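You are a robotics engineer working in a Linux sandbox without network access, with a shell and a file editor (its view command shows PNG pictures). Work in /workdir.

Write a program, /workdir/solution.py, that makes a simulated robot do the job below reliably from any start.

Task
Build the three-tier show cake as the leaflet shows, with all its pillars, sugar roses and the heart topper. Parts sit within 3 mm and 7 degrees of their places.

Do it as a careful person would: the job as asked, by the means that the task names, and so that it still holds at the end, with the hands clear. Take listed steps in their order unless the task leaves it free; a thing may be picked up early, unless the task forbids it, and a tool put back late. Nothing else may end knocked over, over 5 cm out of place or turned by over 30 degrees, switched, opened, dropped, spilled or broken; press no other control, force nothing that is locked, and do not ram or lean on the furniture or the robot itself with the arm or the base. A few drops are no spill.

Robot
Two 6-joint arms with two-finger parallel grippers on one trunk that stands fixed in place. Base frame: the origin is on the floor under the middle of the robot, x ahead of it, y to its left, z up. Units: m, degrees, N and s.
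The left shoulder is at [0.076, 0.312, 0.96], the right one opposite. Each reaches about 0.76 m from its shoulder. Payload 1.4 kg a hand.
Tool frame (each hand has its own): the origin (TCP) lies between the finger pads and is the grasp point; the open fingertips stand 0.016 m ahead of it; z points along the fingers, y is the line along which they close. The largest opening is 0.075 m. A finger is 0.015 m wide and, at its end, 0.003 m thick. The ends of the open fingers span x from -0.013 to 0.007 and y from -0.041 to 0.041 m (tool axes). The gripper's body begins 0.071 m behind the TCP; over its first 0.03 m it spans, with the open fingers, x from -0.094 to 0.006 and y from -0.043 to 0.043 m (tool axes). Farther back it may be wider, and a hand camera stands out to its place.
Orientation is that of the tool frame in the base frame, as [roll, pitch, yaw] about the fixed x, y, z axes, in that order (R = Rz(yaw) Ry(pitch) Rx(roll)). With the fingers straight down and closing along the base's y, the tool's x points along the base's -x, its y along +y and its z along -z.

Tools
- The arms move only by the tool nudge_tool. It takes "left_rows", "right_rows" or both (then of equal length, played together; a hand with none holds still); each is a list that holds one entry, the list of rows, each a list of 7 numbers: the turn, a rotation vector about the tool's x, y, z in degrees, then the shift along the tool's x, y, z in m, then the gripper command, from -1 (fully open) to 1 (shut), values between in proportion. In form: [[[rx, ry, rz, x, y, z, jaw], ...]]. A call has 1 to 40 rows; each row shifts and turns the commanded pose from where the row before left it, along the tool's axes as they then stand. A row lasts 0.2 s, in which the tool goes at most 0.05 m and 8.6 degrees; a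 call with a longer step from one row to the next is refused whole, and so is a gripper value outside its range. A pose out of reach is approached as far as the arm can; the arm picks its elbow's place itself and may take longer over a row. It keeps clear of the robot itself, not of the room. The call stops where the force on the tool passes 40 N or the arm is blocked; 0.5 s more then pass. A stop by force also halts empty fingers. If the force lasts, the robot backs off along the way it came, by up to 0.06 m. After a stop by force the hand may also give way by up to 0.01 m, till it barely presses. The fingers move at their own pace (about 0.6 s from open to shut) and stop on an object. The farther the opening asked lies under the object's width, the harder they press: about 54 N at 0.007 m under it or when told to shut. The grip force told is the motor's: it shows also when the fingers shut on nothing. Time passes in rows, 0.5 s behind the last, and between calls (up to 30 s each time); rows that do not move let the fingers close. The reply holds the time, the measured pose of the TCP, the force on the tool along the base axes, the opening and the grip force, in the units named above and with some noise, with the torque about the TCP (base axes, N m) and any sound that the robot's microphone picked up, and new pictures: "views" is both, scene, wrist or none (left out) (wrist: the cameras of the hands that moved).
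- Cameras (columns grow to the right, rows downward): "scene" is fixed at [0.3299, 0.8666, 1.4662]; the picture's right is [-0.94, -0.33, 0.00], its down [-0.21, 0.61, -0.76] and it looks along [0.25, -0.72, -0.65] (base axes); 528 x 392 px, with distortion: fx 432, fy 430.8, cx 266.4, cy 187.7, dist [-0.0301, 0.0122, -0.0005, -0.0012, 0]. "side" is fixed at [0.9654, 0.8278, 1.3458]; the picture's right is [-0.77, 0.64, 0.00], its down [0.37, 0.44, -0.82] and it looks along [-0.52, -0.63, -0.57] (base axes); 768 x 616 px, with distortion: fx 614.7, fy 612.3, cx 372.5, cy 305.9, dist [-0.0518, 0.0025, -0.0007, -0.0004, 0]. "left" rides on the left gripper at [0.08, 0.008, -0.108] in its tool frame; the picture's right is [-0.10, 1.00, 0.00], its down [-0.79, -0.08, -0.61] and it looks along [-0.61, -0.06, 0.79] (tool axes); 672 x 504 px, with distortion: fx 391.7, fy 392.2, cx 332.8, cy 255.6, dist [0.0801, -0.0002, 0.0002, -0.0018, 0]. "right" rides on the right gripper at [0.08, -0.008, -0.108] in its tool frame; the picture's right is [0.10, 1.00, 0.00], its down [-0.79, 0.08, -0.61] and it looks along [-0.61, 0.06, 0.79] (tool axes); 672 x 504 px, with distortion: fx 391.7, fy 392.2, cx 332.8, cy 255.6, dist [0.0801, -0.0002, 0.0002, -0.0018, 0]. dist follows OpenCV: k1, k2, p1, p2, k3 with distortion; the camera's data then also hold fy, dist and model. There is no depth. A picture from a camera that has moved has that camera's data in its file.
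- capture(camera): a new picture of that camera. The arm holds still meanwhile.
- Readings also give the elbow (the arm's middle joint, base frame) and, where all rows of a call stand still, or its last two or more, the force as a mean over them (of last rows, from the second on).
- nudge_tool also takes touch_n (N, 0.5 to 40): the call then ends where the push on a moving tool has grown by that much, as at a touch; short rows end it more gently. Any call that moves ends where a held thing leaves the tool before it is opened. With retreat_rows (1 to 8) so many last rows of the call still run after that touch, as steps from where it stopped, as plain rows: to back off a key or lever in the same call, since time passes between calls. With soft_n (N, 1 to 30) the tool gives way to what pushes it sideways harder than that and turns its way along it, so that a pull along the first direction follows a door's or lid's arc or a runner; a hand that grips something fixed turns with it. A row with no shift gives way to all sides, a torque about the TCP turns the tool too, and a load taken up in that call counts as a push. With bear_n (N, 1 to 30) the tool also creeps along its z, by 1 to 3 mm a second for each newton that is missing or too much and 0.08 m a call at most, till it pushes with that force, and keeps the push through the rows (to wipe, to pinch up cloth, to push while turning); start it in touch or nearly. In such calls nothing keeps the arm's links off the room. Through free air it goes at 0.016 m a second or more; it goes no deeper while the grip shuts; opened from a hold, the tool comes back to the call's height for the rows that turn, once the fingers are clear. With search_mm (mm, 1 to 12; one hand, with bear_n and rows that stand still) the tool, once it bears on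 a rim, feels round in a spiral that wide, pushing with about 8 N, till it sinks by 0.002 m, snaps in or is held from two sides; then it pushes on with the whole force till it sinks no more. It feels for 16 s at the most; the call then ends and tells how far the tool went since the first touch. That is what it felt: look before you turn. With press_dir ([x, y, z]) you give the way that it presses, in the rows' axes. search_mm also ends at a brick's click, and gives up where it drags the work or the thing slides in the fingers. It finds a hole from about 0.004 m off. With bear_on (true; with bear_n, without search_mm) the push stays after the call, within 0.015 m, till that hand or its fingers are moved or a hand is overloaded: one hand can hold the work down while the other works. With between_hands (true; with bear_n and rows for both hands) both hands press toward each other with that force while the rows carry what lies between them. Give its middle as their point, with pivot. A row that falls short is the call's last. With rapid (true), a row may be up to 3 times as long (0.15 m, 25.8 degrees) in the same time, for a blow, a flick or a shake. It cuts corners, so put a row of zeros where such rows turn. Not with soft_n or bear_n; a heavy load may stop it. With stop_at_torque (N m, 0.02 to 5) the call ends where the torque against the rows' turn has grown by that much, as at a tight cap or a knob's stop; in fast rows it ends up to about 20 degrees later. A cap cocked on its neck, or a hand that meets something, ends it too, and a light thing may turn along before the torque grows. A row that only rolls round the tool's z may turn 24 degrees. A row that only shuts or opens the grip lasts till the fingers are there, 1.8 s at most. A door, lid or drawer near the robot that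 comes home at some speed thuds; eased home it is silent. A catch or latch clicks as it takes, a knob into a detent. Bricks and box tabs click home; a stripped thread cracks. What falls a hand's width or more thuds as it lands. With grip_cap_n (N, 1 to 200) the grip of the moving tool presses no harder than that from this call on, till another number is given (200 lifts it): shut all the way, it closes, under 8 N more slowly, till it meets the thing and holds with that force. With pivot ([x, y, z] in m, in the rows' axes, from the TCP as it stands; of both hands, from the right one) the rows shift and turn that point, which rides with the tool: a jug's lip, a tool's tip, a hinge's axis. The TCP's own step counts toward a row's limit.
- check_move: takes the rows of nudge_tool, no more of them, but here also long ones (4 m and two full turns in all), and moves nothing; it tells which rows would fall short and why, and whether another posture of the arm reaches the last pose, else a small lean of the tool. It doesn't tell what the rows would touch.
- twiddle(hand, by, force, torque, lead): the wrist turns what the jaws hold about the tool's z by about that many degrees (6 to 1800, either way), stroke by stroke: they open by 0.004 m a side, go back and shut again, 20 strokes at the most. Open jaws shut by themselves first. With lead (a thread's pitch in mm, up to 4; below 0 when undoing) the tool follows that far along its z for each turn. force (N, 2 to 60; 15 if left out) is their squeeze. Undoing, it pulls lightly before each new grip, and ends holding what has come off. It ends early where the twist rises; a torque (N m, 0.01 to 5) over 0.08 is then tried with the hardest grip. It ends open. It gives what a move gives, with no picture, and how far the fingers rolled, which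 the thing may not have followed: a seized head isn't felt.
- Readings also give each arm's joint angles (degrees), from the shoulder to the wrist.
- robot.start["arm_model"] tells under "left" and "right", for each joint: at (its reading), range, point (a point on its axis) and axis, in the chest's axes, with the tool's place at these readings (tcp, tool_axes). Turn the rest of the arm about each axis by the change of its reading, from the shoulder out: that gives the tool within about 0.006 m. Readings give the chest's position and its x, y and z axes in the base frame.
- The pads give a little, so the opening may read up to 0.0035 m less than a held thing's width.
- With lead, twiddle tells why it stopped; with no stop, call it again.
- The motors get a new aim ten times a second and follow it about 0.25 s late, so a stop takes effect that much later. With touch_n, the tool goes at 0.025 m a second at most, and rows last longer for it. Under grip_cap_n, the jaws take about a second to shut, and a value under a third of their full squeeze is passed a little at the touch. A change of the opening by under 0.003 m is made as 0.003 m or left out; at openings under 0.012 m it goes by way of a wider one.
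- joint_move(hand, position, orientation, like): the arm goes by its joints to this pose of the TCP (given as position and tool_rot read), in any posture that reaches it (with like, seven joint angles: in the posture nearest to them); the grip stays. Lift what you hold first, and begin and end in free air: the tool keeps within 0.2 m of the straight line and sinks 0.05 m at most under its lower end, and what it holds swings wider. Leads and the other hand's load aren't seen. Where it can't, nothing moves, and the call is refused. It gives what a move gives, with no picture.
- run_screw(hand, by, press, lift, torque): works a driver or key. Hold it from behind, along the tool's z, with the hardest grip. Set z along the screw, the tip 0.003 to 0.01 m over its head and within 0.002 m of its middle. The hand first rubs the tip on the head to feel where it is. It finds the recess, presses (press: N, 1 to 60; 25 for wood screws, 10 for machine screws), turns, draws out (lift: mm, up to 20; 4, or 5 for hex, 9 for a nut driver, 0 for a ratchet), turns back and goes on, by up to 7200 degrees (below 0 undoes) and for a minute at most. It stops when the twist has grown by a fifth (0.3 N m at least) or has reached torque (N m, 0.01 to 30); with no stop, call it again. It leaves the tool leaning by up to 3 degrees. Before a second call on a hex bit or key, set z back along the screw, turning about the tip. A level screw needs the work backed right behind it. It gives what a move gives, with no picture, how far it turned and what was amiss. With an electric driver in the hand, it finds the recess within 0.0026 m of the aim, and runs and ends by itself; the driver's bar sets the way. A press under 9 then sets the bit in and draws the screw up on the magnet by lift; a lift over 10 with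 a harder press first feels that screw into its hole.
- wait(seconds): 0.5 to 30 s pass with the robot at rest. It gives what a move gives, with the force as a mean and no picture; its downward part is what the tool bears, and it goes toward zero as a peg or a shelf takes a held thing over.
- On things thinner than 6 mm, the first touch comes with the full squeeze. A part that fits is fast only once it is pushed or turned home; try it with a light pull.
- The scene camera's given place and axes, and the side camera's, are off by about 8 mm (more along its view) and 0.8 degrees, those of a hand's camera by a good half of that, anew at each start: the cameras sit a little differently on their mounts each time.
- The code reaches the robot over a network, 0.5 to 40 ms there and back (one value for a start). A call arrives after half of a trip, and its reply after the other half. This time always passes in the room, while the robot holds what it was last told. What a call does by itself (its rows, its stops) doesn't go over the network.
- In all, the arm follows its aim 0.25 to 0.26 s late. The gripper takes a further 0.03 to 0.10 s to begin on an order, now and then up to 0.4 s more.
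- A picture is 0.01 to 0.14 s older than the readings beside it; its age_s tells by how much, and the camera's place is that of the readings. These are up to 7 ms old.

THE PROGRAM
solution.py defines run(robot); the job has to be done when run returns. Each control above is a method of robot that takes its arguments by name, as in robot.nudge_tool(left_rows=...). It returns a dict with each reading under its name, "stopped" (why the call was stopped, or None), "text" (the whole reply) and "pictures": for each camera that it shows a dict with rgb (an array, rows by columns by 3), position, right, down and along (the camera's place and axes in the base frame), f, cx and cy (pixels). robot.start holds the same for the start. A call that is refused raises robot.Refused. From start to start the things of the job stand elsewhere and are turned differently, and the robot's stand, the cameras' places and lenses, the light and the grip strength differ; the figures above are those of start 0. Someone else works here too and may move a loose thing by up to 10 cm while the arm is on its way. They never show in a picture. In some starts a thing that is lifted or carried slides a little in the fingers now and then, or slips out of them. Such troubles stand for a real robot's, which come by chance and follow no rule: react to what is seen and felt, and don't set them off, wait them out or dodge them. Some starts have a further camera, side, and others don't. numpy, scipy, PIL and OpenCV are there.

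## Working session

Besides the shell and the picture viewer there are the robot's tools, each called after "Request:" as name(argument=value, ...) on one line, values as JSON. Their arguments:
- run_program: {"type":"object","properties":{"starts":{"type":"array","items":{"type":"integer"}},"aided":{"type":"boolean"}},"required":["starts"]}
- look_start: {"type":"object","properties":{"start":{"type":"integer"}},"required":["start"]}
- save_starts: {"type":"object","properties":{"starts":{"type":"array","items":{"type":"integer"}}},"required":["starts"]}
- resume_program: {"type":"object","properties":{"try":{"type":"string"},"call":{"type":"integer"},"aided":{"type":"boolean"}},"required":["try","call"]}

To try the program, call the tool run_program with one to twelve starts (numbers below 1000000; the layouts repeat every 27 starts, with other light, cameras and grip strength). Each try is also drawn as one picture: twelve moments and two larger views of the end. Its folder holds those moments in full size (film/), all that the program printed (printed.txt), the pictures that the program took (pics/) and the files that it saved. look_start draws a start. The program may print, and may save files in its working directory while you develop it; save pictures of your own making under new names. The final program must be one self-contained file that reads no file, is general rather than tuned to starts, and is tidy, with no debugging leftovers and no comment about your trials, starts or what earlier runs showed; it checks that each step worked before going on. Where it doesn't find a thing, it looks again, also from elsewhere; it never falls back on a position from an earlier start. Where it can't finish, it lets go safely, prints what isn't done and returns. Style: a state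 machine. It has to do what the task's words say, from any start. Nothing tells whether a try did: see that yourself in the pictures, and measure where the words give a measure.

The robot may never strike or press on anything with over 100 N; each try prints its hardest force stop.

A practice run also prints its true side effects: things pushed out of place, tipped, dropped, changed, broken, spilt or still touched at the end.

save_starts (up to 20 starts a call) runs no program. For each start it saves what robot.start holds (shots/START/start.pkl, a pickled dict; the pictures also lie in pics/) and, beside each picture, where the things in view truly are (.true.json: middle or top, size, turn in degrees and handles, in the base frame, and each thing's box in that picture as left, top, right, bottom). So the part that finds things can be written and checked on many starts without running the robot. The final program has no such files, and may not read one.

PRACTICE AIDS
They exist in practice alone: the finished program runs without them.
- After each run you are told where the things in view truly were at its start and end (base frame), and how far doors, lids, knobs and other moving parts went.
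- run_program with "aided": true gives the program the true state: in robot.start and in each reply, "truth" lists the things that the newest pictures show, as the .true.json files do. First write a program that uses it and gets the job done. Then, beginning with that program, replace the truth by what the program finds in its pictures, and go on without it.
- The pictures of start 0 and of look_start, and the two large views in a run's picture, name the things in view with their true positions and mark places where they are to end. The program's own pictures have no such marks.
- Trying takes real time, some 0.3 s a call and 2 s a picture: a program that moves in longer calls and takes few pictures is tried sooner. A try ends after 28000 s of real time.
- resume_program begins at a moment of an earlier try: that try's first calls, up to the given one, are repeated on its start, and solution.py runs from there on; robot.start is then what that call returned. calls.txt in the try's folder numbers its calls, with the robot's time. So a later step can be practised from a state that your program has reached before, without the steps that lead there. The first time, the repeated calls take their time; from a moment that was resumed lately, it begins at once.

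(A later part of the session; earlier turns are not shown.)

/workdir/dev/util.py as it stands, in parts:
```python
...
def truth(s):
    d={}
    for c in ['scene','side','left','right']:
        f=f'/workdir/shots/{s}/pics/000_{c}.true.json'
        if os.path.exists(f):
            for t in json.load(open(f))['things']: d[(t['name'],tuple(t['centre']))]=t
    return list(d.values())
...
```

```bash
cd /workdir && cat src/10_geometry.py src/20_shapes.py src/30_picture.py
```

```text
import itertools

import cv2
import numpy as np
from scipy.spatial import ConvexHull
from scipy.spatial.transform import Rotation

MM = 0.001
DEG = np.pi / 180
UP = np.array([0.0, 0.0, 1.0])


# ---------------------------------------------------------------- geometry

def turn(vector):
    return cv2.Rodrigues(np.asarray(vector, float).reshape(3, 1))[0]


def turn_vector(rotation):
    return Rotation.from_matrix(rotation).as_rotvec()


def about_z(degrees):
    return turn(UP * degrees * DEG)


def frame(rotation=np.eye(3), position=(0.0, 0.0, 0.0)):
    pose = np.eye(4)
    pose[:3, :3], pose[:3, 3] = rotation, position
    return pose


def offset(x=0.0, y=0.0, z=0.0):
    return frame(position=(x, y, z))


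def moved(pose, shift):
    return frame(pose[:3, :3], pose[:3, 3] + shift)


def inverse(pose):
    return frame(pose[:3, :3].T, -pose[:3, :3].T @ pose[:3, 3])


def apply(pose, points):
    return np.asarray(points) @ pose[:3, :3].T + pose[:3, 3]


def orthonormal(matrix):
    u, _, vt = np.linalg.svd(np.asarray(matrix, float))
    return u @ vt


def unit(vectors):
    return vectors / np.maximum(np.linalg.norm(vectors, axis=-1, keepdims=True), 1e-12)


def adjoint(pose):
    """Takes a twist (shift, turn) in a frame's own axes to one about the base's origin."""
    rotation = pose[:3, :3]
    return np.block([[rotation, np.cross(pose[:3, 3], rotation.T).T], [np.zeros((3, 3)), rotation]])


def yaw_of(pose):
    return np.arctan2(pose[1, 0] - pose[0, 1], pose[0, 0] + pose[1, 1]) / DEG


def lean_of(pose):
    return np.arccos(np.clip(pose[2, 2], -1, 1)) / DEG


def wrap(degrees, period=360.0):
    return (degrees + period / 2) % period - period / 2


def ring_of(radius, angles):
    return [(radius * np.cos(a * DEG), radius * np.sin(a * DEG)) for a in angles]


def tool_rotation(heading, tilt, roll=0.0):
    """Fingers that lean by `tilt` from straight down toward `heading`, rolled about themselves."""
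    return about_z(heading) @ turn([0, -tilt * DEG, 0]) @ np.diag([-1.0, 1.0, -1.0]) @ about_z(roll)


def blend(first, last, share):
    vector = turn_vector(first[:3, :3].T @ last[:3, :3])
    return frame(first[:3, :3] @ turn(vector * share), first[:3, 3] + share * (last[:3, 3] - first[:3, 3]))


def apart(first, last):
    """Distance (m) and angle (degrees) between two poses."""
    return (np.linalg.norm(last[:3, 3] - first[:3, 3]),
            np.linalg.norm(turn_vector(first[:3, :3].T @ last[:3, :3])) / DEG)


class Chain:
    """Kinematics of one arm, as its motors read."""
    JOINTS = [0, 1, 3, 4, 5, 6]

    def __init__(self, start, side):
        model = start['arm_model'][side]
        chest = frame(orthonormal(np.array(start['chest axes']).T), start['chest position'])
        self.rest = np.radians(model['at'])[self.JOINTS]
        self.low, self.high = np.radians(model['range'])[self.JOINTS].T
        self.points = apply(chest, np.array(model['point'])[self.JOINTS])
        self.axes = unit(np.array(model['axis'])[self.JOINTS] @ chest[:3, :3].T)
        self.tool = chest @ frame(orthonormal(np.array(model['tool_axes']).T), model['tcp'])

    def forward(self, angles):
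        """The tool's pose, and a point and the direction of each joint's axis."""
        rotation, shift = np.eye(3), np.zeros(3)
        points, axes = np.empty((6, 3)), np.empty((6, 3))
        for i in range(6):
            points[i], axes[i] = rotation @ self.points[i] + shift, rotation @ self.axes[i]
            rotation = rotation @ turn(self.axes[i] * (angles[i] - self.rest[i]))
            shift = points[i] - rotation @ self.points[i]
        return frame(rotation, shift) @ self.tool, points, axes

    def solve(self, goal, seed, rounds=40):
        """Joint angles that put the tool at `goal`, or None."""
        angles = np.array(seed, float)
        for _ in range(rounds):
            tool, points, axes = self.forward(angles)
            error = np.r_[goal[:3, 3] - tool[:3, 3], 0.3 * turn_vector(goal[:3, :3] @ tool[:3, :3].T)]
            if error @ error < 1e-9:
                return angles
            slope = np.vstack([np.cross(axes, tool[:3, 3] - points).T, 0.3 * axes.T])
            step = np.linalg.solve(slope.T @ slope + (1e-6 + 0.02 * error @ error) * np.eye(6), slope.T @ error)
            angles = np.clip(angles + step * min(1, 0.5 / np.abs(step).max()), self.low, self.high)
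        return None


# ---------------------------------------------------------------- shapes

class Edges:
    """Points on the edges that a camera can see of a shape, with the material on either side."""
    FIELDS = ('points', 'along', 'outward', 'inner', 'outer', 'blur', 'label')

    def __init__(self, points, along, outward, inner, outer, blur, label):
        count = len(points)
        self.points, self.along, self.outward = points, along, outward
        self.inner, self.outer, self.blur, self.label = (
            np.broadcast_to(value, count) for value in (inner, outer, blur, label))

    def __getitem__(self, keep):
        return Edges(*(getattr(self, name)[keep] for name in self.FIELDS))

    def placed(self, pose):
        rotation = pose[:3, :3]
        return Edges(apply(pose, self.points), self.along @ rotation.T, self.outward @ rotation.T,
                     self.inner, self.outer, self.blur, self.label)

    @staticmethod
    def join(pieces):
        pieces = [Edges(*[np.zeros((0, 3))] * 3, '', '', 1.0, '')] + pieces
        return Edges(*(np.concatenate([getattr(piece, name) for piece in pieces]) for name in Edges.FIELDS))


class Lathe:
    """A surface of revolution about a vertical axis.

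    The profile lists (radius, height, material of the band that follows) in mm, with the solid to
    its left. `blur` tells how far the real outline strays from it, in mm.
    """

    def __init__(self, label, profile, centre=(0.0, 0.0), blur=0.0, creases=()):
        self.label, self.blur, self.creases = label, blur * MM, creases
        self.centre = np.array([*centre, 0.0])
        self.profile = np.array([row[:2] for row in profile]) * MM
        self.materials = [row[2] for row in profile[:-1]]
        self.slopes = unit(np.diff(self.profile, axis=0))
        self.normals = self.slopes[:, ::-1] * [1, -1]

    def edges(self, eye, spacing):
        eye = eye - self.centre
        pieces = [self.rim(i, eye, spacing) for i in range(1, len(self.materials))]
        pieces += [self.limbs(i, eye, spacing) for i in range(len(self.materials))]
        return [piece for piece in pieces if piece is not None]

    def rim(self, i, eye, spacing):
        """The parts of a corner of the profile that show as an outline or a change of colour."""
        (radius, height), below, above = self.profile[i], self.materials[i - 1], self.materials[i]
        count = int(np.clip(2 * np.pi * radius / spacing, 14, 150))
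        angle = np.arange(count) * 2 * np.pi / count
        radial = np.c_[np.cos(angle), np.sin(angle), np.zeros(count)]
        view = np.c_[radial @ eye - radius, np.full(count, eye[2] - height)]
        first, second = view @ self.normals[i - 1] > 0, view @ self.normals[i] > 0
        convex = self.slopes[i] @ self.normals[i - 1] < 0
        outline = (first != second) & convex
        border = first & second & (below != above or i in self.creases)
        inner, outer = np.where(first, below, above), np.where(border, above, '')
        keep = (outline | border) & (inner != '') & ~(border & (outer == ''))
        if not keep.any():
            return None
        out = np.where(outline[:, None], self.normals[i - 1] + self.normals[i], self.slopes[i - 1] + self.slopes[i])
        away = np.where(first[:, None], self.slopes[i - 1], -self.slopes[i])
        out = unit(np.where(outline[:, None], unit(out) * 0.01 + away, out))
        return Edges(self.centre + radius * radial + height * UP, np.cross(UP, radial),
                     out[:, :1] * radial + out[:, 1:] * UP, inner, outer, self.blur, f'{self.label} {i}')[keep]

    def limbs(self, i, eye, spacing):
        """The two straight outlines of one band."""
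        (radius, height), normal = self.profile[i], self.normals[i]
        length = np.linalg.norm(self.profile[i + 1] - self.profile[i])
        count = int(length / spacing + 0.3)
        if normal[0] < 0.3 or not count or not self.materials[i]:
            return None
        cosine = (radius - (eye[2] - height) * normal[1] / normal[0]) / max(np.hypot(*eye[:2]), 1e-6)
        if abs(cosine) > 0.95:
            return None
        angle = np.arctan2(eye[1], eye[0]) + np.repeat([-1, 1], count) * np.arccos(cosine)
        radial = np.c_[np.cos(angle), np.sin(angle), np.zeros(2 * count)]
        spots = self.profile[i] + np.tile((np.arange(count) + 0.5) / count, 2)[:, None] * length * self.slopes[i]
        return Edges(self.centre + spots[:, :1] * radial + spots[:, 1:] * UP,
                     self.slopes[i, 0] * radial + self.slopes[i, 1] * UP, normal[0] * radial + normal[1] * UP,
                     self.materials[i], '', self.blur, f'{self.label} side {i}')


def spaced(corners, spacing):
    """Evenly spaced points along a line through the corners, and its direction at each."""
    steps = np.diff(corners, axis=0)
    marks = np.r_[0, np.cumsum(np.linalg.norm(steps, axis=1))]
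    count = max(2, int(marks[-1] / spacing))
    spots = (np.arange(count) + 0.5) / count * marks[-1]
    index = np.searchsorted(marks, spots) - 1
    along = unit(steps)[index]
    return corners[index] + along * (spots - marks[index])[:, None], along


class Wire:
    """An outline given by its corners (mm) and the direction that leads off the solid."""

    def __init__(self, label, corners, outward, material):
        self.label, self.corners, self.material = label, np.array(corners) * MM, material
        self.outward = np.array(outward, float)

    def edges(self, eye, spacing):
        points, along = spaced(self.corners, spacing)
        return [Edges(points, along, np.broadcast_to(self.outward, points.shape), self.material, '', 0.0, self.label)]


class Slab:
    """A flat outline (mm, counter-clockwise) in the xy plane of `pose`, drawn out along its z."""

    def __init__(self, label, outline, thickness, material, pose=np.eye(4), blur=0.0):
        self.label, self.material, self.pose, self.blur = label, material, pose, blur * MM
        self.corners = np.c_[np.array(outline + outline[:1]) * MM, np.zeros(len(outline) + 1)]
        self.thickness = thickness * MM

    def edges(self, eye, spacing):
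        eye = apply(inverse(self.pose), eye)
        points, along = spaced(self.corners, spacing)
        outward = np.cross(along, UP)
        wall = ((eye - points) * outward).sum(1) > 0
        pieces = []
        for height, sign in ((0.0, -1), (self.thickness, 1)):
            face = (eye[2] - height) * sign > 0
            away = np.where(wall[:, None], sign * UP, outward)
            piece = Edges(points + height * UP, along, away, self.material, '', self.blur, f'{self.label} {sign}')
            pieces.append(piece[wall != face].placed(self.pose))
        return pieces


class Hull:
    """A convex solid (corners in mm) that hides what lies behind it and that the arms keep clear of."""

    def __init__(self, corners):
        hull = ConvexHull(np.array(corners) * MM)
        self.corners = hull.points[hull.vertices]
        self.planes = np.unique(hull.equations.round(6), axis=0)

    @staticmethod
    def drum(radius, low, high, centre=(0.0, 0.0)):
        sides = ring_of(radius, np.arange(0, 360, 15 if radius > 20 else 45))
        return Hull([(x + centre[0] / MM, y + centre[1] / MM, z) for x, y in sides for z in (low, high)])

    @staticmethod
    def box(*spans):
        return Hull(list(itertools.product(*spans)))

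    def distance(self, points):
        return (points @ self.planes[:, :3].T + self.planes[:, 3]).max(-1)

    def hides(self, eye, points, grow):
        """Whether the solid, grown by `grow`, lies between the eye and each point."""
        height = self.planes[:, :3] @ eye + self.planes[:, 3] - grow
        rate = (points - eye) @ self.planes[:, :3].T
        crossing = -height / np.where(np.abs(rate) < 1e-12, 1e-12, rate)
        enter = np.where(rate < 0, crossing, 0).max(1)
        return enter < np.minimum(np.where(rate >= 0, crossing, 1).min(1), 1)


class Shape:
    def __init__(self, surfaces, hulls):
        self.surfaces, self.hulls = surfaces, hulls

    def edges(self, eye, spacing):
        edges = Edges.join([piece for surface in self.surfaces for piece in surface.edges(eye, spacing)])
        hidden = np.zeros(len(edges.points), bool)
        for hull in self.hulls:
            hidden |= hull.hides(eye, edges.points + 4 * MM * unit(eye - edges.points), -0.8 * MM)
        return edges[~hidden]


# ---------------------------------------------------------------- pictures

def smooth_step(value, low, high):
    return np.clip((value - low) / (high - low), 0, 1)


def lookup(image, pixels):
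    """Interpolated values of an image at an array of (column, row) pairs."""
    flat = np.asarray(pixels, np.float32).reshape(-1, 2)
    padded = np.zeros((-(-max(len(flat), 1) // 1024) * 1024, 2), np.float32)
    padded[:len(flat)] = flat
    values = cv2.remap(image, padded.reshape(-1, 1024, 2), None, cv2.INTER_LINEAR, borderMode=cv2.BORDER_REPLICATE)
    return values.reshape(len(padded), -1)[:len(flat)].reshape(pixels.shape[:-1] + image.shape[2:])


class Picture:
    """One camera picture: its lens, and its colours as brightness, redness and yellowness."""

    def __init__(self, data):
        self.rgb = np.asarray(data['rgb'])
        self.read_pose = frame(orthonormal(np.array([data['right'], data['down'], data['along']]).T), data['position'])
        self.focal = np.array([data['f'], data.get('fy', data['f'])])
        self.middle = np.array([data['cx'], data['cy']])
        self.lens = np.array(data.get('dist', np.zeros(5)), float)
        self.size = np.array(self.rgb.shape[1::-1])
        rgb = cv2.GaussianBlur(self.rgb.astype(np.float32), (0, 0), 0.7)
        rgb *= self.white_balance(rgb)
        red, green, blue = np.moveaxis(np.log(rgb + 8), 2, 0)
        self.bright, self.red, self.yellow = (red + green + blue) / 3, red - green, green - blue
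        root = np.sqrt(rgb + 8)
        self.tone = np.dstack([root.mean(2), 1.5 * (root[..., 0] - root[..., 1]), root[..., 1] - root[..., 2]])
        self.maps = {}

    @staticmethod
    def white_balance(rgb):
        """Gains that make the picture's commonest nearly grey colour neutral."""
        pixels = rgb[::4, ::4].reshape(-1, 3)
        tints = -np.diff(np.log(pixels[(pixels.min(1) > 40) & (pixels.max(1) < 245)]), axis=1)
        tint = np.zeros(2)
        for reach in (0.15, 0.1, 0.07):
            near = np.abs(tints - tint).max(1) < reach
            if near.sum() > 200:
                tint = np.median(tints[near], axis=0)
        return np.exp([-tint[0], 0, tint[1]]).astype(np.float32)

    def project(self, local):
        """Pixels of points given in the camera's axes."""
        depth = np.maximum(local[..., 2], 0.01)
        x, y = np.clip(local[..., 0] / depth, -2, 2), np.clip(local[..., 1] / depth, -2, 2)
        k1, k2, p1, p2, k3 = self.lens
        r2 = x * x + y * y
        gain = 1 + r2 * (k1 + r2 * (k2 + r2 * k3))
        bent = np.stack([x * gain + 2 * p1 * x * y + p2 * (r2 + 2 * x * x),
                         y * gain + 2 * p2 * x * y + p1 * (r2 + 2 * y * y)], -1)
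        return bent * self.focal + self.middle

    def rays(self, pixels):
        """Directions of pixels in the camera's axes."""
        matrix = np.array([[self.focal[0], 0, self.middle[0]], [0, self.focal[1], self.middle[1]], [0, 0, 1]])
        flat = cv2.undistortPoints(np.array(pixels, float).reshape(-1, 1, 2), matrix, self.lens)[:, 0]
        return unit(np.c_[flat, np.ones(len(flat))])

    def holds(self, pixels, margin=4):
        return ((pixels > margin) & (pixels < self.size - 1 - margin)).all(-1)

    def likeness(self, material):
        """How much each pixel looks like a material, from 0 to 1."""
        if material not in self.maps:
            self.maps[material] = self.classify(material).astype(np.float32)
        return self.maps[material]

    def classify(self, material):
        bright, red, yellow = self.bright, self.red, self.yellow
        if material == 'cake':
            return (smooth_step(red, 0.06, 0.22) * smooth_step(yellow, -0.12, -0.02) * smooth_step(red, 1.1, 0.8)
                    * smooth_step(red - 0.55 * yellow, 0.03, 0.17))
        if material == 'pink':
            return smooth_step(red, 0.12, 0.28) * smooth_step(yellow, 0.1, -0.03) * smooth_step(red, 1.1, 0.8)
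        if material == 'red':
            return smooth_step(red, 0.6, 1.0) * smooth_step(yellow, 0.35, 0.1)
        if material == 'yellow':
            return smooth_step(yellow, 0.45, 0.8) * smooth_step(red - 0.2 * yellow, 0.2, 0.05)
        if material == 'gold':
            return smooth_step(yellow, 0.2, 0.9) * smooth_step(red, -0.06, 0.04)
        if material == 'wood':
            return (smooth_step(red, 0.06, 0.16) * smooth_step(yellow - red, -0.05, 0.05)
                    * smooth_step(yellow, 1.0, 0.7) * smooth_step(red, 0.6, 0.45))
        if material == 'dark':
            return smooth_step(cv2.medianBlur(np.uint8(bright * 40), 25) / 40 - bright, 0.05, 0.8)
        grey = smooth_step(np.hypot(red, 0.6 * (yellow - 0.03)), 0.22, 0.1)
        if material == 'white':
            return grey * (0.5 + 0.5 * smooth_step(bright - cv2.blur(bright, (61, 61)), -0.1, 0.4))
        return grey * (0.5 + 0.5 * smooth_step(bright, 5.0, 3.8))
```

```bash
cd /workdir && cat src/40_belief.py src/50_sight.py
```

```text
# ---------------------------------------------------------------- what is where

def spread(shift=(0, 0, 0), angle=(0, 0, 0)):
    """Standard deviations of a pose, from mm and degrees."""
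    return np.r_[np.broadcast_to(shift, 3) * MM, np.broadcast_to(angle, 3) * DEG]


class Belief:
    """One Gaussian over the errors of all frames: joints, camera mounts and things."""

    def __init__(self):
        self.frames, self.covariance = [], np.zeros((0, 0))

    def add(self, owner, deviations):
        size = len(self.covariance)
        self.covariance = np.pad(self.covariance, (0, len(deviations)))
        slot = np.arange(size, size + len(deviations))
        self.covariance[slot, slot] = np.square(deviations)
        self.frames.append(owner)
        return slot

    def loosen(self, slot, deviations):
        self.covariance[slot, slot] += np.square(deviations)

    def forget(self, slot, deviations):
        self.covariance[slot, :] = self.covariance[:, slot] = 0
        self.loosen(slot, deviations)

    def correct(self, change):
        for owner in self.frames:
            owner.correct(change)

    def snapshot(self):
        return self.covariance.copy(), [owner.value.copy() for owner in self.frames]

    def restore(self, snapshot):
        self.covariance = snapshot[0].copy()
        for owner, value in zip(self.frames, snapshot[1]):
            owner.value = value.copy()

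    def root(self):
        """A matrix that takes unit normal noise to errors."""
        values, vectors = np.linalg.eigh(self.covariance)
        keep = values > 1e-14
        return vectors[:, keep] * np.sqrt(values[keep])


class Body:
    """A frame that rides on another one (or on the base), with the shape that it carries."""

    def __init__(self, belief, name, parent, local, deviations, shape=None):
        self.belief, self.name, self.parent, self.shape = belief, name, parent, shape
        self.value = np.array(local)
        self.slot = belief.add(self, deviations)

    @property
    def pose(self):
        return self.parent.pose @ self.value if self.parent else self.value

    def attach(self, parent, local, deviations):
        self.parent, self.value = parent, np.array(local)
        self.belief.forget(self.slot, deviations)

    def loosen(self, deviations):
        self.belief.loosen(self.slot, deviations)

    def correct(self, change):
        twist = change[self.slot]
        if twist.any():
            self.value = self.value @ frame(turn(twist[3:]), twist[:3])

    def slope(self):
        """The twist of this frame for each error of the belief."""
        slope = self.parent.slope() if self.parent else np.zeros((6, len(self.belief.covariance)))
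        slope[:, self.slot] += adjoint(self.pose)
        return slope


# ---------------------------------------------------------------- fitting shapes to pictures

class Sight:
    """A picture together with the frame of its camera; fits the belief to the edges in it."""
    EDGE_NOISE = 1.6
    CANDIDATES = 5

    def __init__(self, picture, camera, bodies):
        self.picture, self.camera, self.bodies, self.belief = picture, camera, bodies, camera.belief
        self.random = np.random.default_rng(0)

    def pixels(self, points):
        return self.picture.project(apply(inverse(self.camera.pose), points))

    def hidden(self, points, skip=(), only=None):
        eye, hidden = self.camera.pose[:3, 3], np.zeros(len(points), bool)
        for body in only or self.bodies:
            if body.shape and body not in skip:
                local = inverse(body.pose)
                for hull in body.shape.hulls:
                    hidden |= hull.hides(apply(local, eye), apply(local, points + 4 * MM * unit(eye - points)),
                                         getattr(body, 'halo', 0.0))
        return hidden

    def edges(self, body, spacing=7.0, whole=False):
        """The body's edges in the base frame, about `spacing` pixels apart."""
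        pose, eye = body.pose, self.camera.pose[:3, 3]
        step = spacing * max(np.linalg.norm(pose[:3, 3] - eye), 0.1) / self.picture.focal[0]
        edges = body.shape.edges(apply(inverse(pose), eye), step).placed(pose)
        if whole:
            return edges
        ahead = (edges.points - eye) @ self.camera.pose[:3, 2] > 0.03
        edges = edges[ahead & self.picture.holds(self.pixels(edges.points))]
        return edges[~self.hidden(edges.points, skip=[body])]

    def linearise(self, bodies):
        """Edge points with their pixels, their normals in the picture and how errors shift them."""
        pieces = [self.edges(body) for body in bodies]
        owner = np.repeat(np.arange(len(bodies)), [len(piece.points) for piece in pieces])
        edges = Edges.join(pieces)
        pixels = self.pixels(edges.points)
        flow = np.stack([(self.pixels(edges.points + 1e-5 * axis) - pixels) / 1e-5 for axis in np.eye(3)], -1)
        tangent = unit(np.einsum('nij,nj->ni', flow, edges.along))
        normal = tangent[:, ::-1] * [1, -1]
        normal *= np.where(np.einsum('ni,nij,nj->n', normal, flow, edges.outward) < 0, -1, 1)[:, None]
        pull = np.einsum('ni,nij->nj', normal, flow)
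        twist = np.c_[pull, np.cross(edges.points, pull)]
        slope, own = np.zeros((len(owner), len(self.belief.covariance))), self.camera.slope()
        for i, body in enumerate(bodies):
            slope[owner == i] = twist[owner == i] @ (body.slope() - own)
        return edges, owner, pixels, normal, slope, edges.blur * np.linalg.norm(pull, axis=1)

    def candidates(self, edges, pixels, normal, reach):
        """The best few edges of the picture along each normal: their offsets and merits."""
        offsets = np.arange(-reach - 3, reach + 4)
        line = pixels[:, None] + offsets[:, None] * normal[:, None]
        side = 2 * normal[:, None, ::-1] * [1, -1]
        tones = [lookup(self.picture.tone, line + k * side) for k in (-1, 0, 1)]
        tone = sum(tones) / 3
        across = np.linalg.norm(tone[:, 4:-2] - tone[:, 2:-4], axis=2)
        lengthwise = np.linalg.norm(tones[2] - tones[0], axis=2)[:, 3:-3]
        strength = np.maximum(across - 0.35 * lengthwise, 0)
        merit = strength ** 2 / (strength ** 2 + 0.45 ** 2)
        fall = np.zeros_like(merit)
        for names, sign in ((edges.inner, 1), (edges.outer, -1)):
            for material in set(names) - {''}:
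                rows = (names == material) & (edges.inner != edges.outer)
                like = lookup(self.picture.likeness(material), line[rows])
                fall[rows] += sign * (like[:, :-6] + like[:, 1:-5] - like[:, 5:-1] - like[:, 6:]) / 2
        merit *= np.interp(fall, [-0.3, 0.0, 0.4], [0.05, 0.35, 1.0])
        before, here, after = across[:, :-2], across[:, 1:-1], across[:, 2:]
        peak = (here > before) & (here >= after) & self.picture.holds(line[:, 4:-4], 2)
        exact = offsets[4:-4] + 0.5 * (before - after) / np.minimum(before - 2 * here + after, -1e-6)
        merit = np.where(peak, merit[:, 1:-1], 0)
        best = np.argsort(-merit * np.exp(-0.3 * (offsets[4:-4] / reach) ** 2), axis=1)[:, :self.CANDIDATES]
        return np.take_along_axis(np.where(peak, exact, 0), best, 1), np.take_along_axis(merit, best, 1)

    def match(self, slope, offsets, merits, blur, centre, starts, width):
        """Errors (in units of the prior) that bring the most edge points onto candidates."""
        guesses, noise = np.array(starts), self.EDGE_NOISE ** 2 + 4 * blur ** 2
        for sigma in np.r_[np.geomspace(width, 0.9, 7), [0.9] * 3]:
            window = sigma ** 2 + blur ** 2
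            miss = offsets - (guesses @ slope.T)[..., None]
            likely = merits * np.exp(-0.5 * miss ** 2 / window[:, None])
            total = likely.sum(2)
            weight = total / (total + 0.06) / (noise + sigma ** 2 - 0.81)
            aim = (likely * offsets).sum(2) / np.maximum(total, 1e-12)
            weighted = weight[:, None] * slope.T
            guesses = np.linalg.solve(weighted @ slope + np.eye(len(centre)),
                                      weighted @ aim[..., None] + centre[:, None])[..., 0]
        worth = 0.4 * np.log(total + 0.06).sum(1) - 0.5 * ((guesses - centre) ** 2).sum(1)
        best = np.argmax(worth)
        return guesses[best], weight[best], total[best]

    def fit(self, bodies, settled=False):
        """Corrects the belief; tells for each body how many edge points show and which share of them fits."""
        root = self.belief.root()
        state = np.zeros(root.shape[1])
        for attempt in range(4):
            edges, owner, pixels, normal, slope, blur = self.linearise(bodies)
            if len(owner) < 8:
                return {body: (0, 0.0) for body in bodies}
            slope = slope @ root
            doubt = np.percentile(np.linalg.norm(slope, axis=1), 80)
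            doubt = min(doubt, (4.0 if settled else 10.0, 3.0, 1.5, 1.0)[attempt])
            offsets, merits = self.candidates(edges, pixels, normal, int(3 * doubt + 4))
            _, sizes, axes = np.linalg.svd(slope, full_matrices=False)
            axes = axes[sizes > 0.02]
            starts = self.random.normal(size=(1 if attempt > 1 else 24, len(axes)))
            starts *= np.minimum(1, doubt * np.sqrt(len(owner) / 3) / sizes[:len(axes)])
            starts[0] = 0
            step, weight, total = self.match(slope @ axes.T, offsets, merits, blur, -axes @ state, starts,
                                             max(1.2, doubt * 0.5))
            step = step @ axes
            self.belief.correct(root @ step)
            state += step
        self.belief.covariance = root @ np.linalg.solve((slope.T * weight) @ slope + np.eye(len(state)), root.T)
        self.surprise = np.linalg.norm(state)
        self.labels, self.owner, self.agrees = edges.label, owner, total > 0.08
        return {body: ((owner == i).sum(), self.agrees[owner == i].mean() if (owner == i).any() else 0.0)
                for i, body in enumerate(bodies)}

    def colour_score(self, bodies, blockers):
        """A function that tells how well the bodies' colours fit after each of many rigid motions."""
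        edges = Edges.join([self.edges(body, 10.0, whole=True) for body in bodies])
        eye = self.camera.pose[:3, 3]
        across = unit(np.cross(edges.along, edges.points - eye))
        across *= np.where((across * edges.outward).sum(1) < 0, -1, 1)[:, None]
        inner = np.where(edges.outer == 'dark', 'dark', edges.inner)
        across[edges.outer == 'dark'] *= -1
        columns, rows = np.meshgrid(*(np.arange(0, size + 8, 8) for size in self.picture.size))
        far = apply(self.camera.pose, 0.25 * self.picture.rays(np.c_[columns.ravel(), rows.ravel()]))
        free = np.float32(~self.hidden(far, only=blockers) if blockers else np.ones(len(far))).reshape(rows.shape)
        maps = {name: cv2.GaussianBlur(self.picture.likeness(name), (0, 0), 2.0) for name in set(inner)}
        to_camera = inverse(self.camera.pose)

        def score(motions):
            motions = to_camera @ motions
            total = np.zeros(len(motions))
            for name, like in maps.items():
                points, step = edges.points[inner == name], across[inner == name]
                for depth in (2.5 * MM, 6 * MM):
                    inside, outside = (
                        self.picture.project((points + k * step) @ motions[:, :3, :3].transpose(0, 2, 1)
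                                             + motions[:, None, :3, 3]) for k in (-min(depth, 4 * MM), depth))
                    seen = self.picture.holds(inside) * self.picture.holds(outside)
                    seen = seen * lookup(free, inside / 8) * lookup(free, outside / 8)
                    total += (seen * (lookup(like, inside) - lookup(like, outside))).sum(1)
            return total / max(2 * len(inner), 1)
        return score
```

```bash
cd /workdir && cat dev/kin.py dev/arm0.py dev/util.py dev/build.sh dev/mont.py dev/crop.py
```

```text
import numpy as np, cv2
from scipy.spatial.transform import Rotation as Rot

def rotv(v):
    return cv2.Rodrigues(np.asarray(v, float).reshape(3, 1))[0]
def logm(R):
    return Rot.from_matrix(R).as_rotvec()
def pose(R, p):
    T = np.eye(4); T[:3, :3] = R; T[:3, 3] = p
    return T
def inv(T):
    return pose(T[:3, :3].T, -T[:3, :3].T @ T[:3, 3])
def rpy(a):
    return Rot.from_euler('xyz', a, degrees=True).as_matrix()
def ortho(R):
    u, _, vt = np.linalg.svd(R); return u @ vt
def Rz(d): return rotv([0, 0, np.radians(d)])
def Ry(d): return rotv([0, np.radians(d), 0])
def Rx(d): return rotv([np.radians(d), 0, 0])
def tool_rot(heading, tilt, roll=0.0):
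    """fingers lean by tilt from straight down toward heading"""
    return Rz(heading) @ Ry(-tilt) @ np.diag([-1., 1., -1.]) @ Rz(roll)

J = [0, 1, 3, 4, 5, 6]
class Kin:
    def __init__(self, start, hand):
        m = start['arm_model'][hand]
        C = pose(ortho(np.array(start['chest axes']).T), start['chest position'])
        self.at = np.radians(m['at'])[J]
        self.lo, self.hi = np.radians(m['range'])[J].T
        self.pt = np.array(m['point'])[J] @ C[:3, :3].T + C[:3, 3]
        ax = np.array(m['axis'])[J] @ C[:3, :3].T
        self.ax = ax / np.linalg.norm(ax, axis=1, keepdims=True)
        self.T0 = C @ pose(ortho(np.array(m['tool_axes']).T), m['tcp'])
    def fk(self, q, full=False):
        T = np.eye(4); P = []; A = []
        for i in range(6):
            P.append(T[:3, :3] @ self.pt[i] + T[:3, 3]); A.append(T[:3, :3] @ self.ax[i])
            R = rotv(self.ax[i] * (q[i] - self.at[i]))
            T = T @ pose(R, self.pt[i] - R @ self.pt[i])
        T = T @ self.T0
        return (T, np.array(P), np.array(A)) if full else T
    def jac(self, q):
        T, P, A = self.fk(q, True)
        return T, np.vstack([np.cross(A, T[:3, 3] - P).T, A.T])
    def ik(self, G, q=None, n=60):
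        q = self.at.copy() if q is None else np.array(q, float)
        w = np.array([1, 1, 1, .3, .3, .3])
        for _ in range(n):
            T, Jm = self.jac(q)
            e = np.r_[G[:3, 3] - T[:3, 3], logm(G[:3, :3] @ T[:3, :3].T)] * w
            if np.linalg.norm(e) < 1e-5: break
            Jw = Jm * w[:, None]
            dq = np.linalg.solve(Jw.T @ Jw + (1e-5 + 0.02 * e @ e) * np.eye(6), Jw.T @ e)
            dq *= min(1, .4 / np.abs(dq).max())
            q = np.clip(q + dq, self.lo, self.hi)
        return q, np.linalg.norm(e)
import pickle
LOG=[]
def log(*a):
    print(*a,file=open('log.txt','a'))
class Arm:
    def __init__(self, robot, hand):
        self.robot, self.hand = robot, hand
        self.kin = Kin(robot.start, hand)
        self.r = robot.start
        self.cmd = self.read()
        self.jaw = -1.0
    def read(self, r=None):
        r = r or self.r
        return pose(rpy(r[self.hand + '_tool_rot']), r[self.hand + '_position'])
    def rows(self, A, G, step=.03, ang=8., jaw=None):
        rv = logm(A[:3, :3].T @ G[:3, :3])
        n = max(1, int(np.ceil(max(np.linalg.norm(G[:3, 3] - A[:3, 3]) / step, np.degrees(np.linalg.norm(rv)) / ang))))
        out = []
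        for i in range(n):
            R = A[:3, :3] @ rotv(rv * i / n)
            out.append([*np.degrees(rv / n), *(R.T @ (G[:3, 3] - A[:3, 3]) / n), self.jaw])
        return [[float(v) for v in r] for r in out]
    def call(self, rows, tag='', **kw):
        kw.setdefault('views','none')
        self.r = self.robot.nudge_tool(**{self.hand + '_rows': [rows]}, **kw)
        return self.r
    def go(self, G, step=.03, ang=8., tag='', **kw):
        rows = self.rows(self.cmd, G, step, ang)
        while len(rows)>40:
            self.call(rows[:40]); rows=rows[40:]
        r = self.call(rows, **kw)
        self.cmd = G.copy()
        self.report(tag)
        return r
    def report(self, tag=''):
        M = self.read(); G=self.cmd; r=self.r
        LOG.append(dict(tag=tag,hand=self.hand,cmd=G.copy(),r=r))
        log(f"{r['clock']:6.1f} {self.hand[0]} {tag} cmd {G[:3,3].round(4)} err {((M[:3,3]-G[:3,3])*1000).round(1)} rot {np.degrees(logm(M[:3,:3]@G[:3,:3].T)).round(1)} F {r[self.hand+'_contact_force']} gap {r[self.hand+'_finger_gap']} g {r[self.hand+'_grip_force']} stop {r['stopped']}")
    def look(self, tag='', cam=None):
        r = self.robot.capture(camera=cam or self.hand)
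        LOG.append(dict(tag=tag,hand=self.hand,cmd=self.cmd.copy(),r=r))
        return r
    def head(self,p):
        b=self.kin.pt[0]
        return np.degrees(np.arctan2(p[1]-b[1],p[0]-b[0]))
    def at(self,p,tilt,roll=0,dh=0):
        return pose(tool_rot(self.head(p)+dh,tilt,roll),p)
def save():
    pickle.dump(LOG,open('log.pkl','wb'))
CAM={'left':pose(rotv(np.radians([-28.45,-31.35,91.75])),[.08,.008,-.108]),'right':pose(rotv(np.radians([-30.6,-27.72,81.1])),[.08,-.008,-.108])}
HP=np.array([[0,.04,.016],[0,-.04,.016],[.08,0,-.108],[.09,0,-.09],[.09,0,-.125],[0,.075,-.07],[0,-.075,-.07],[-.094,.075,-.07],[-.094,-.075,-.07],[-.044,0,-.17],[-.044,0,-.2]])
def low(kin,q):
    T,P,A=kin.fk(q,True); X=HP@T[:3,:3].T+T[:3,3]; X[-2:,2]-=.04
    X=np.vstack([X,P[3:]-[0,0,.04]])
    m=X[:,0]>.33
    return X[m,2].min() if m.any() else 1.2, X[:,0].max(), np.abs(X[:,1]).max(), X[:9,0].min()
def jgo(self,q1,tag='',**kw):
    q0,_=self.kin.ik(self.cmd,np.radians(self.r[self.hand+'_joint angles'])[J])
    n=int(np.ceil(np.abs(q1-q0).max()/np.radians(4)))+1
    rows=[];A=self.cmd
    for s in np.linspace(0,1,n+1)[1:]:
        G=self.kin.fk(q0+(q1-q0)*s); rows+=self.rows(A,G,.045,8.4); A=G
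    while len(rows)>40:
        self.call(rows[:40]); rows=rows[40:]
    r=self.call(rows,**kw); self.cmd=A; self.report(tag); return r
Arm.jgo=jgo
import sys; sys.path.insert(0,'/workdir/dev')
from kin import *
import json,pickle,glob,os
from PIL import Image
np.set_printoptions(precision=4,suppress=True,linewidth=170)
def loadpic(f):
    d=json.load(open(f.replace('.png','.json'))); d['rgb']=np.array(Image.open(f).convert('RGB')); d['file']=f; return d
def campose(d):
    return pose(ortho(np.array([d['right'],d['down'],d['along']]).T),d['position'])
def proj(d,T,P):
    X=(np.atleast_2d(P)-T[:3,3])@T[:3,:3]; x=X[:,0]/X[:,2]; y=X[:,1]/X[:,2]
    k1,k2,p1,p2,k3=d['dist']; r2=x*x+y*y; g=1+k1*r2+k2*r2*r2
    return np.c_[d['f']*(x*g+2*p1*x*y+p2*(r2+2*x*x))+d['cx'], d['fy']*(y*g+p1*(r2+2*y*y)+2*p2*x*y)+d['cy']]
def truth(s):
    d={}
    for c in ['scene','side','left','right']:
        f=f'/workdir/shots/{s}/pics/000_{c}.true.json'
        if os.path.exists(f):
            for t in json.load(open(f))['things']: d[(t['name'],tuple(t['centre']))]=t
    return list(d.values())
def circle(c,r,n=60):
    a=np.linspace(0,2*np.pi,n,endpoint=False); return np.array(c)+r*np.c_[np.cos(a),np.sin(a),0*a]
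def grid(ims,out,cols=2):
    w=max(i.shape[1] for i in ims);h=max(i.shape[0] for i in ims); cols=min(cols,len(ims))
    W=np.zeros((h*((len(ims)+cols-1)//cols),w*cols,3),np.uint8)
    for k,i in enumerate(ims): W[(k//cols)*h:(k//cols)*h+i.shape[0],(k%cols)*w:(k%cols)*w+i.shape[1]]=i
    Image.fromarray(W).save('/workdir/tmp/'+out+'.png')
#!/bin/bash
# build.sh [extra files]: concatenates src into solution.py
cd /workdir; cat src/*.py "$@" > solution.py
#!/usr/bin/env python3
import sys,os
from PIL import Image, ImageDraw
def mont(files,out='/workdir/tmp/a.png',cols=2,scale=1.0,flip=True):
    ims=[]
    for f in files:
        im=Image.open(f).convert('RGB')
        if flip and ('left' in f or 'right' in f): im=im.rotate(180)
        im=im.resize((int(im.width*scale),int(im.height*scale)),Image.LANCZOS)
        ImageDraw.Draw(im).text((4,4),os.path.basename(f),fill=(255,255,0))
        ims.append(im)
    w=max(i.width for i in ims);h=max(i.height for i in ims)
    cols=min(cols,len(ims))
    W=Image.new('RGB',(w*cols,h*((len(ims)+cols-1)//cols)))
    for k,i in enumerate(ims): W.paste(i,((k%cols)*w,(k//cols)*h))
    W.save(out)
if __name__=='__main__':
    out,cols,scale=sys.argv[1],int(sys.argv[2]),float(sys.argv[3])
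    mont(sys.argv[4:],'/workdir/tmp/'+out+'.png',cols,scale)
#!/usr/bin/env python3
# crop.py out cols zoom  file:x0,y0,x1,y1 ...   (coordinates in the upright picture)
import sys
from PIL import Image
out,cols,z=sys.argv[1],int(sys.argv[2]),float(sys.argv[3]); ims=[]
for a in sys.argv[4:]:
    f,b=a.split(':'); im=Image.open(f).convert('RGB')
    if 'left' in f or 'right' in f: im=im.rotate(180)
    im=im.crop([int(v) for v in b.split(',')]); ims.append(im.resize((int(im.width*z),int(im.height*z)),Image.BICUBIC))
w=max(i.width for i in ims);h=max(i.height for i in ims)
W=Image.new('RGB',(w*cols,h*((len(ims)+cols-1)//cols)))
for k,i in enumerate(ims): W.paste(i,((k%cols)*w,(k//cols)*h))
W.save('/workdir/tmp/'+out+'.png')
```

View /workdir/start0/pics/000_side.png

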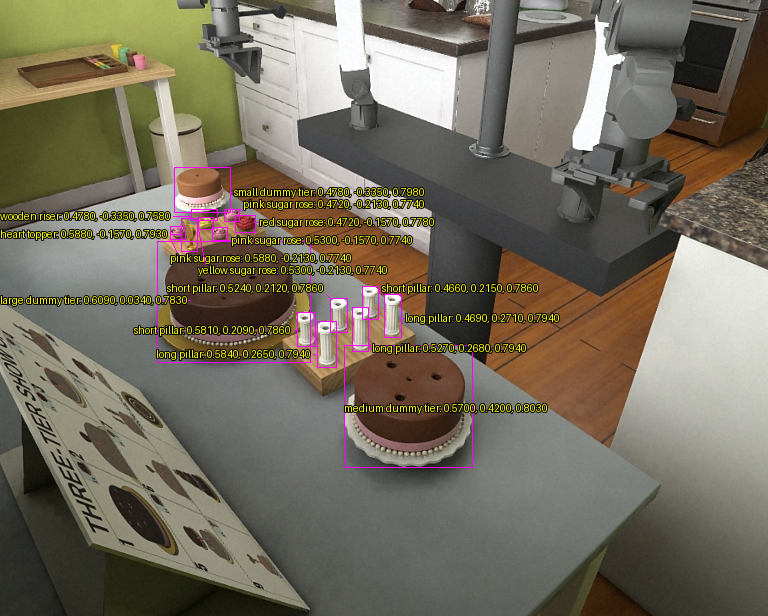

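```bash
cd /workdir && ls runs/004_start0/pics runs/005_start0/pics runs/007_start0/pics | grep -v json | tr '\n' ' ' && python3 - <<'E'
import sys; sys.path.insert(0,'dev')
from util import *
for t in truth(0): print({k:v for k,v in t.items() if k!='box'})
print(json.load(open('shots/0/pics/000_scene.true.json')).keys())
E
```

```text
runs/004_start0/pics: 000_left.png 000_right.png 000_scene.png 000_side.png 001_left.png 004_left.png 005_left.png 006_left.png 008_left.png 009_left.png 010_left.png 011_left.png 013_left.png 014_left.png 016_right.png 017_right.png 018_right.png 020_right.png 020_scene.png  runs/005_start0/pics: 000_left.png 000_right.png 000_scene.png 000_side.png 002_left.png 003_left.png 005_left.png 006_left.png 060_left.png 061_left.png 062_left.png 063_right.png 065_right.png 066_right.png 067_right.png 068_right.png  runs/007_start0/pics: 000_left.png 000_right.png 000_scene.png 000_side.png 003_left.png 005_left.png 006_left.png 007_left.png 009_left.png 014_right.png 015_right.png 017_right.png 018_right.png 020_right.png 023_right.png 025_right.png 026_right.png 027_right.png 029_right.png 034_right.png 035_right.png 037_right.png 039_left.png 042_right.png 044_right.png 049_right.png 052_right.png 054_right.png 057_right.png {'name': 'large dummy tier', 'centre': [0.609, 0.034, 0.783], 'size': [0.25, 0.25, 0.087], 'yaw': -94.0, 'tilt': 0, 'foot_top_z': [0.74, 0.827]}
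{'name': 'medium dummy tier', 'centre': [0.57, 0.42, 0.803], 'size': [0.164, 0.164, 0.077], 'yaw': -61.0, 'tilt': 0, 'foot_top_z': [0.765, 0.842]}
{'name': 'small dummy tier', 'centre': [0.478, -0.335, 0.798], 'size': [0.116, 0.116, 0.067], 'yaw': -43.0, 'tilt': 0, 'foot_top_z': [0.765, 0.832]}
{'name': 'long pillar', 'centre': [0.469, 0.271, 0.794], 'size': [0.024, 0.024, 0.088], 'yaw': 87.0, 'tilt': 0, 'foot_top_z': [0.75, 0.838]}
{'name': 'short pillar', 'centre': [0.466, 0.215, 0.786], 'size': [0.024, 0.024, 0.072], 'yaw': 87.0, 'tilt': 0, 'foot_top_z': [0.75, 0.822]}
{'name': 'long pillar', 'centre': [0.527, 0.268, 0.794], 'size': [0.024, 0.024, 0.088], 'yaw': 87.0, 'tilt': 0, 'foot_top_z': [0.75, 0.838]}
{'name': 'short pillar', 'centre': [0.524, 0.212, 0.786], 'size': [0.024, 0.024, 0.072], 'yaw': 87.0, 'tilt': 0, 'foot_top_z': [0.75, 0.822]}
{'name': 'long pillar', 'centre': [0.584, 0.265, 0.794], 'size': [0.024, 0.024, 0.088], 'yaw': 87.0, 'tilt': 0, 'foot_top_z': [0.75, 0.838]}
{'name': 'short pillar', 'centre': [0.581, 0.209, 0.786], 'size': [0.024, 0.024, 0.072], 'yaw': 87.0, 'tilt': 0, 'foot_top_z': [0.75, 0.822]}
{'name': 'pink sugar rose', 'centre': [0.472, -0.213, 0.774], 'size': [0.026, 0.026, 0.041], 'yaw': -120.0, 'tilt': 0, 'foot_top_z': [0.754, 0.795]}
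{'name': 'pink sugar rose', 'centre': [0.53, -0.157, 0.774], 'size': [0.026, 0.026, 0.041], 'yaw': 140.0, 'tilt': 0, 'foot_top_z': [0.754, 0.795]}
{'name': 'pink sugar rose', 'centre': [0.588, -0.213, 0.774], 'size': [0.026, 0.026, 0.041], 'yaw': -20.0, 'tilt': 0, 'foot_top_z': [0.754, 0.795]}
{'name': 'red sugar rose', 'centre': [0.472, -0.157, 0.778], 'size': [0.036, 0.036, 0.048], 'yaw': 90.0, 'tilt': 0, 'foot_top_z': [0.754, 0.802]}
{'name': 'yellow sugar rose', 'centre': [0.53, -0.213, 0.774], 'size': [0.026, 0.026, 0.041], 'yaw': -70.0, 'tilt': 0, 'foot_top_z': [0.754, 0.795]}
{'name': 'heart topper', 'centre': [0.588, -0.157, 0.793], 'size': [0.048, 0.018, 0.077], 'yaw': -90.0, 'tilt': 0, 'foot_top_z': [0.754, 0.831]}
{'name': 'wooden riser', 'centre': [0.478, -0.335, 0.758], 'size': [0.052, 0.052, 0.036], 'yaw': 112.0, 'tilt': 0, 'foot_top_z': [0.74, 0.776]}
dict_keys(['time_s', 'things'])
```

```bash
cd /workdir && python3 dev/mont.py a 3 0.75 runs/004_start0/pics/{001_left,004_left,005_left,006_left,008_left,009_left,010_left,011_left,013_left,014_left,016_right,017_right}.png && python3 dev/mont.py b 3 0.75 runs/007_start0/pics/{003_left,005_left,006_left,007_left,014_right,017_right,025_right,026_right,034_right,037_right,039_left,052_right}.png
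```

```text
(no output)
```

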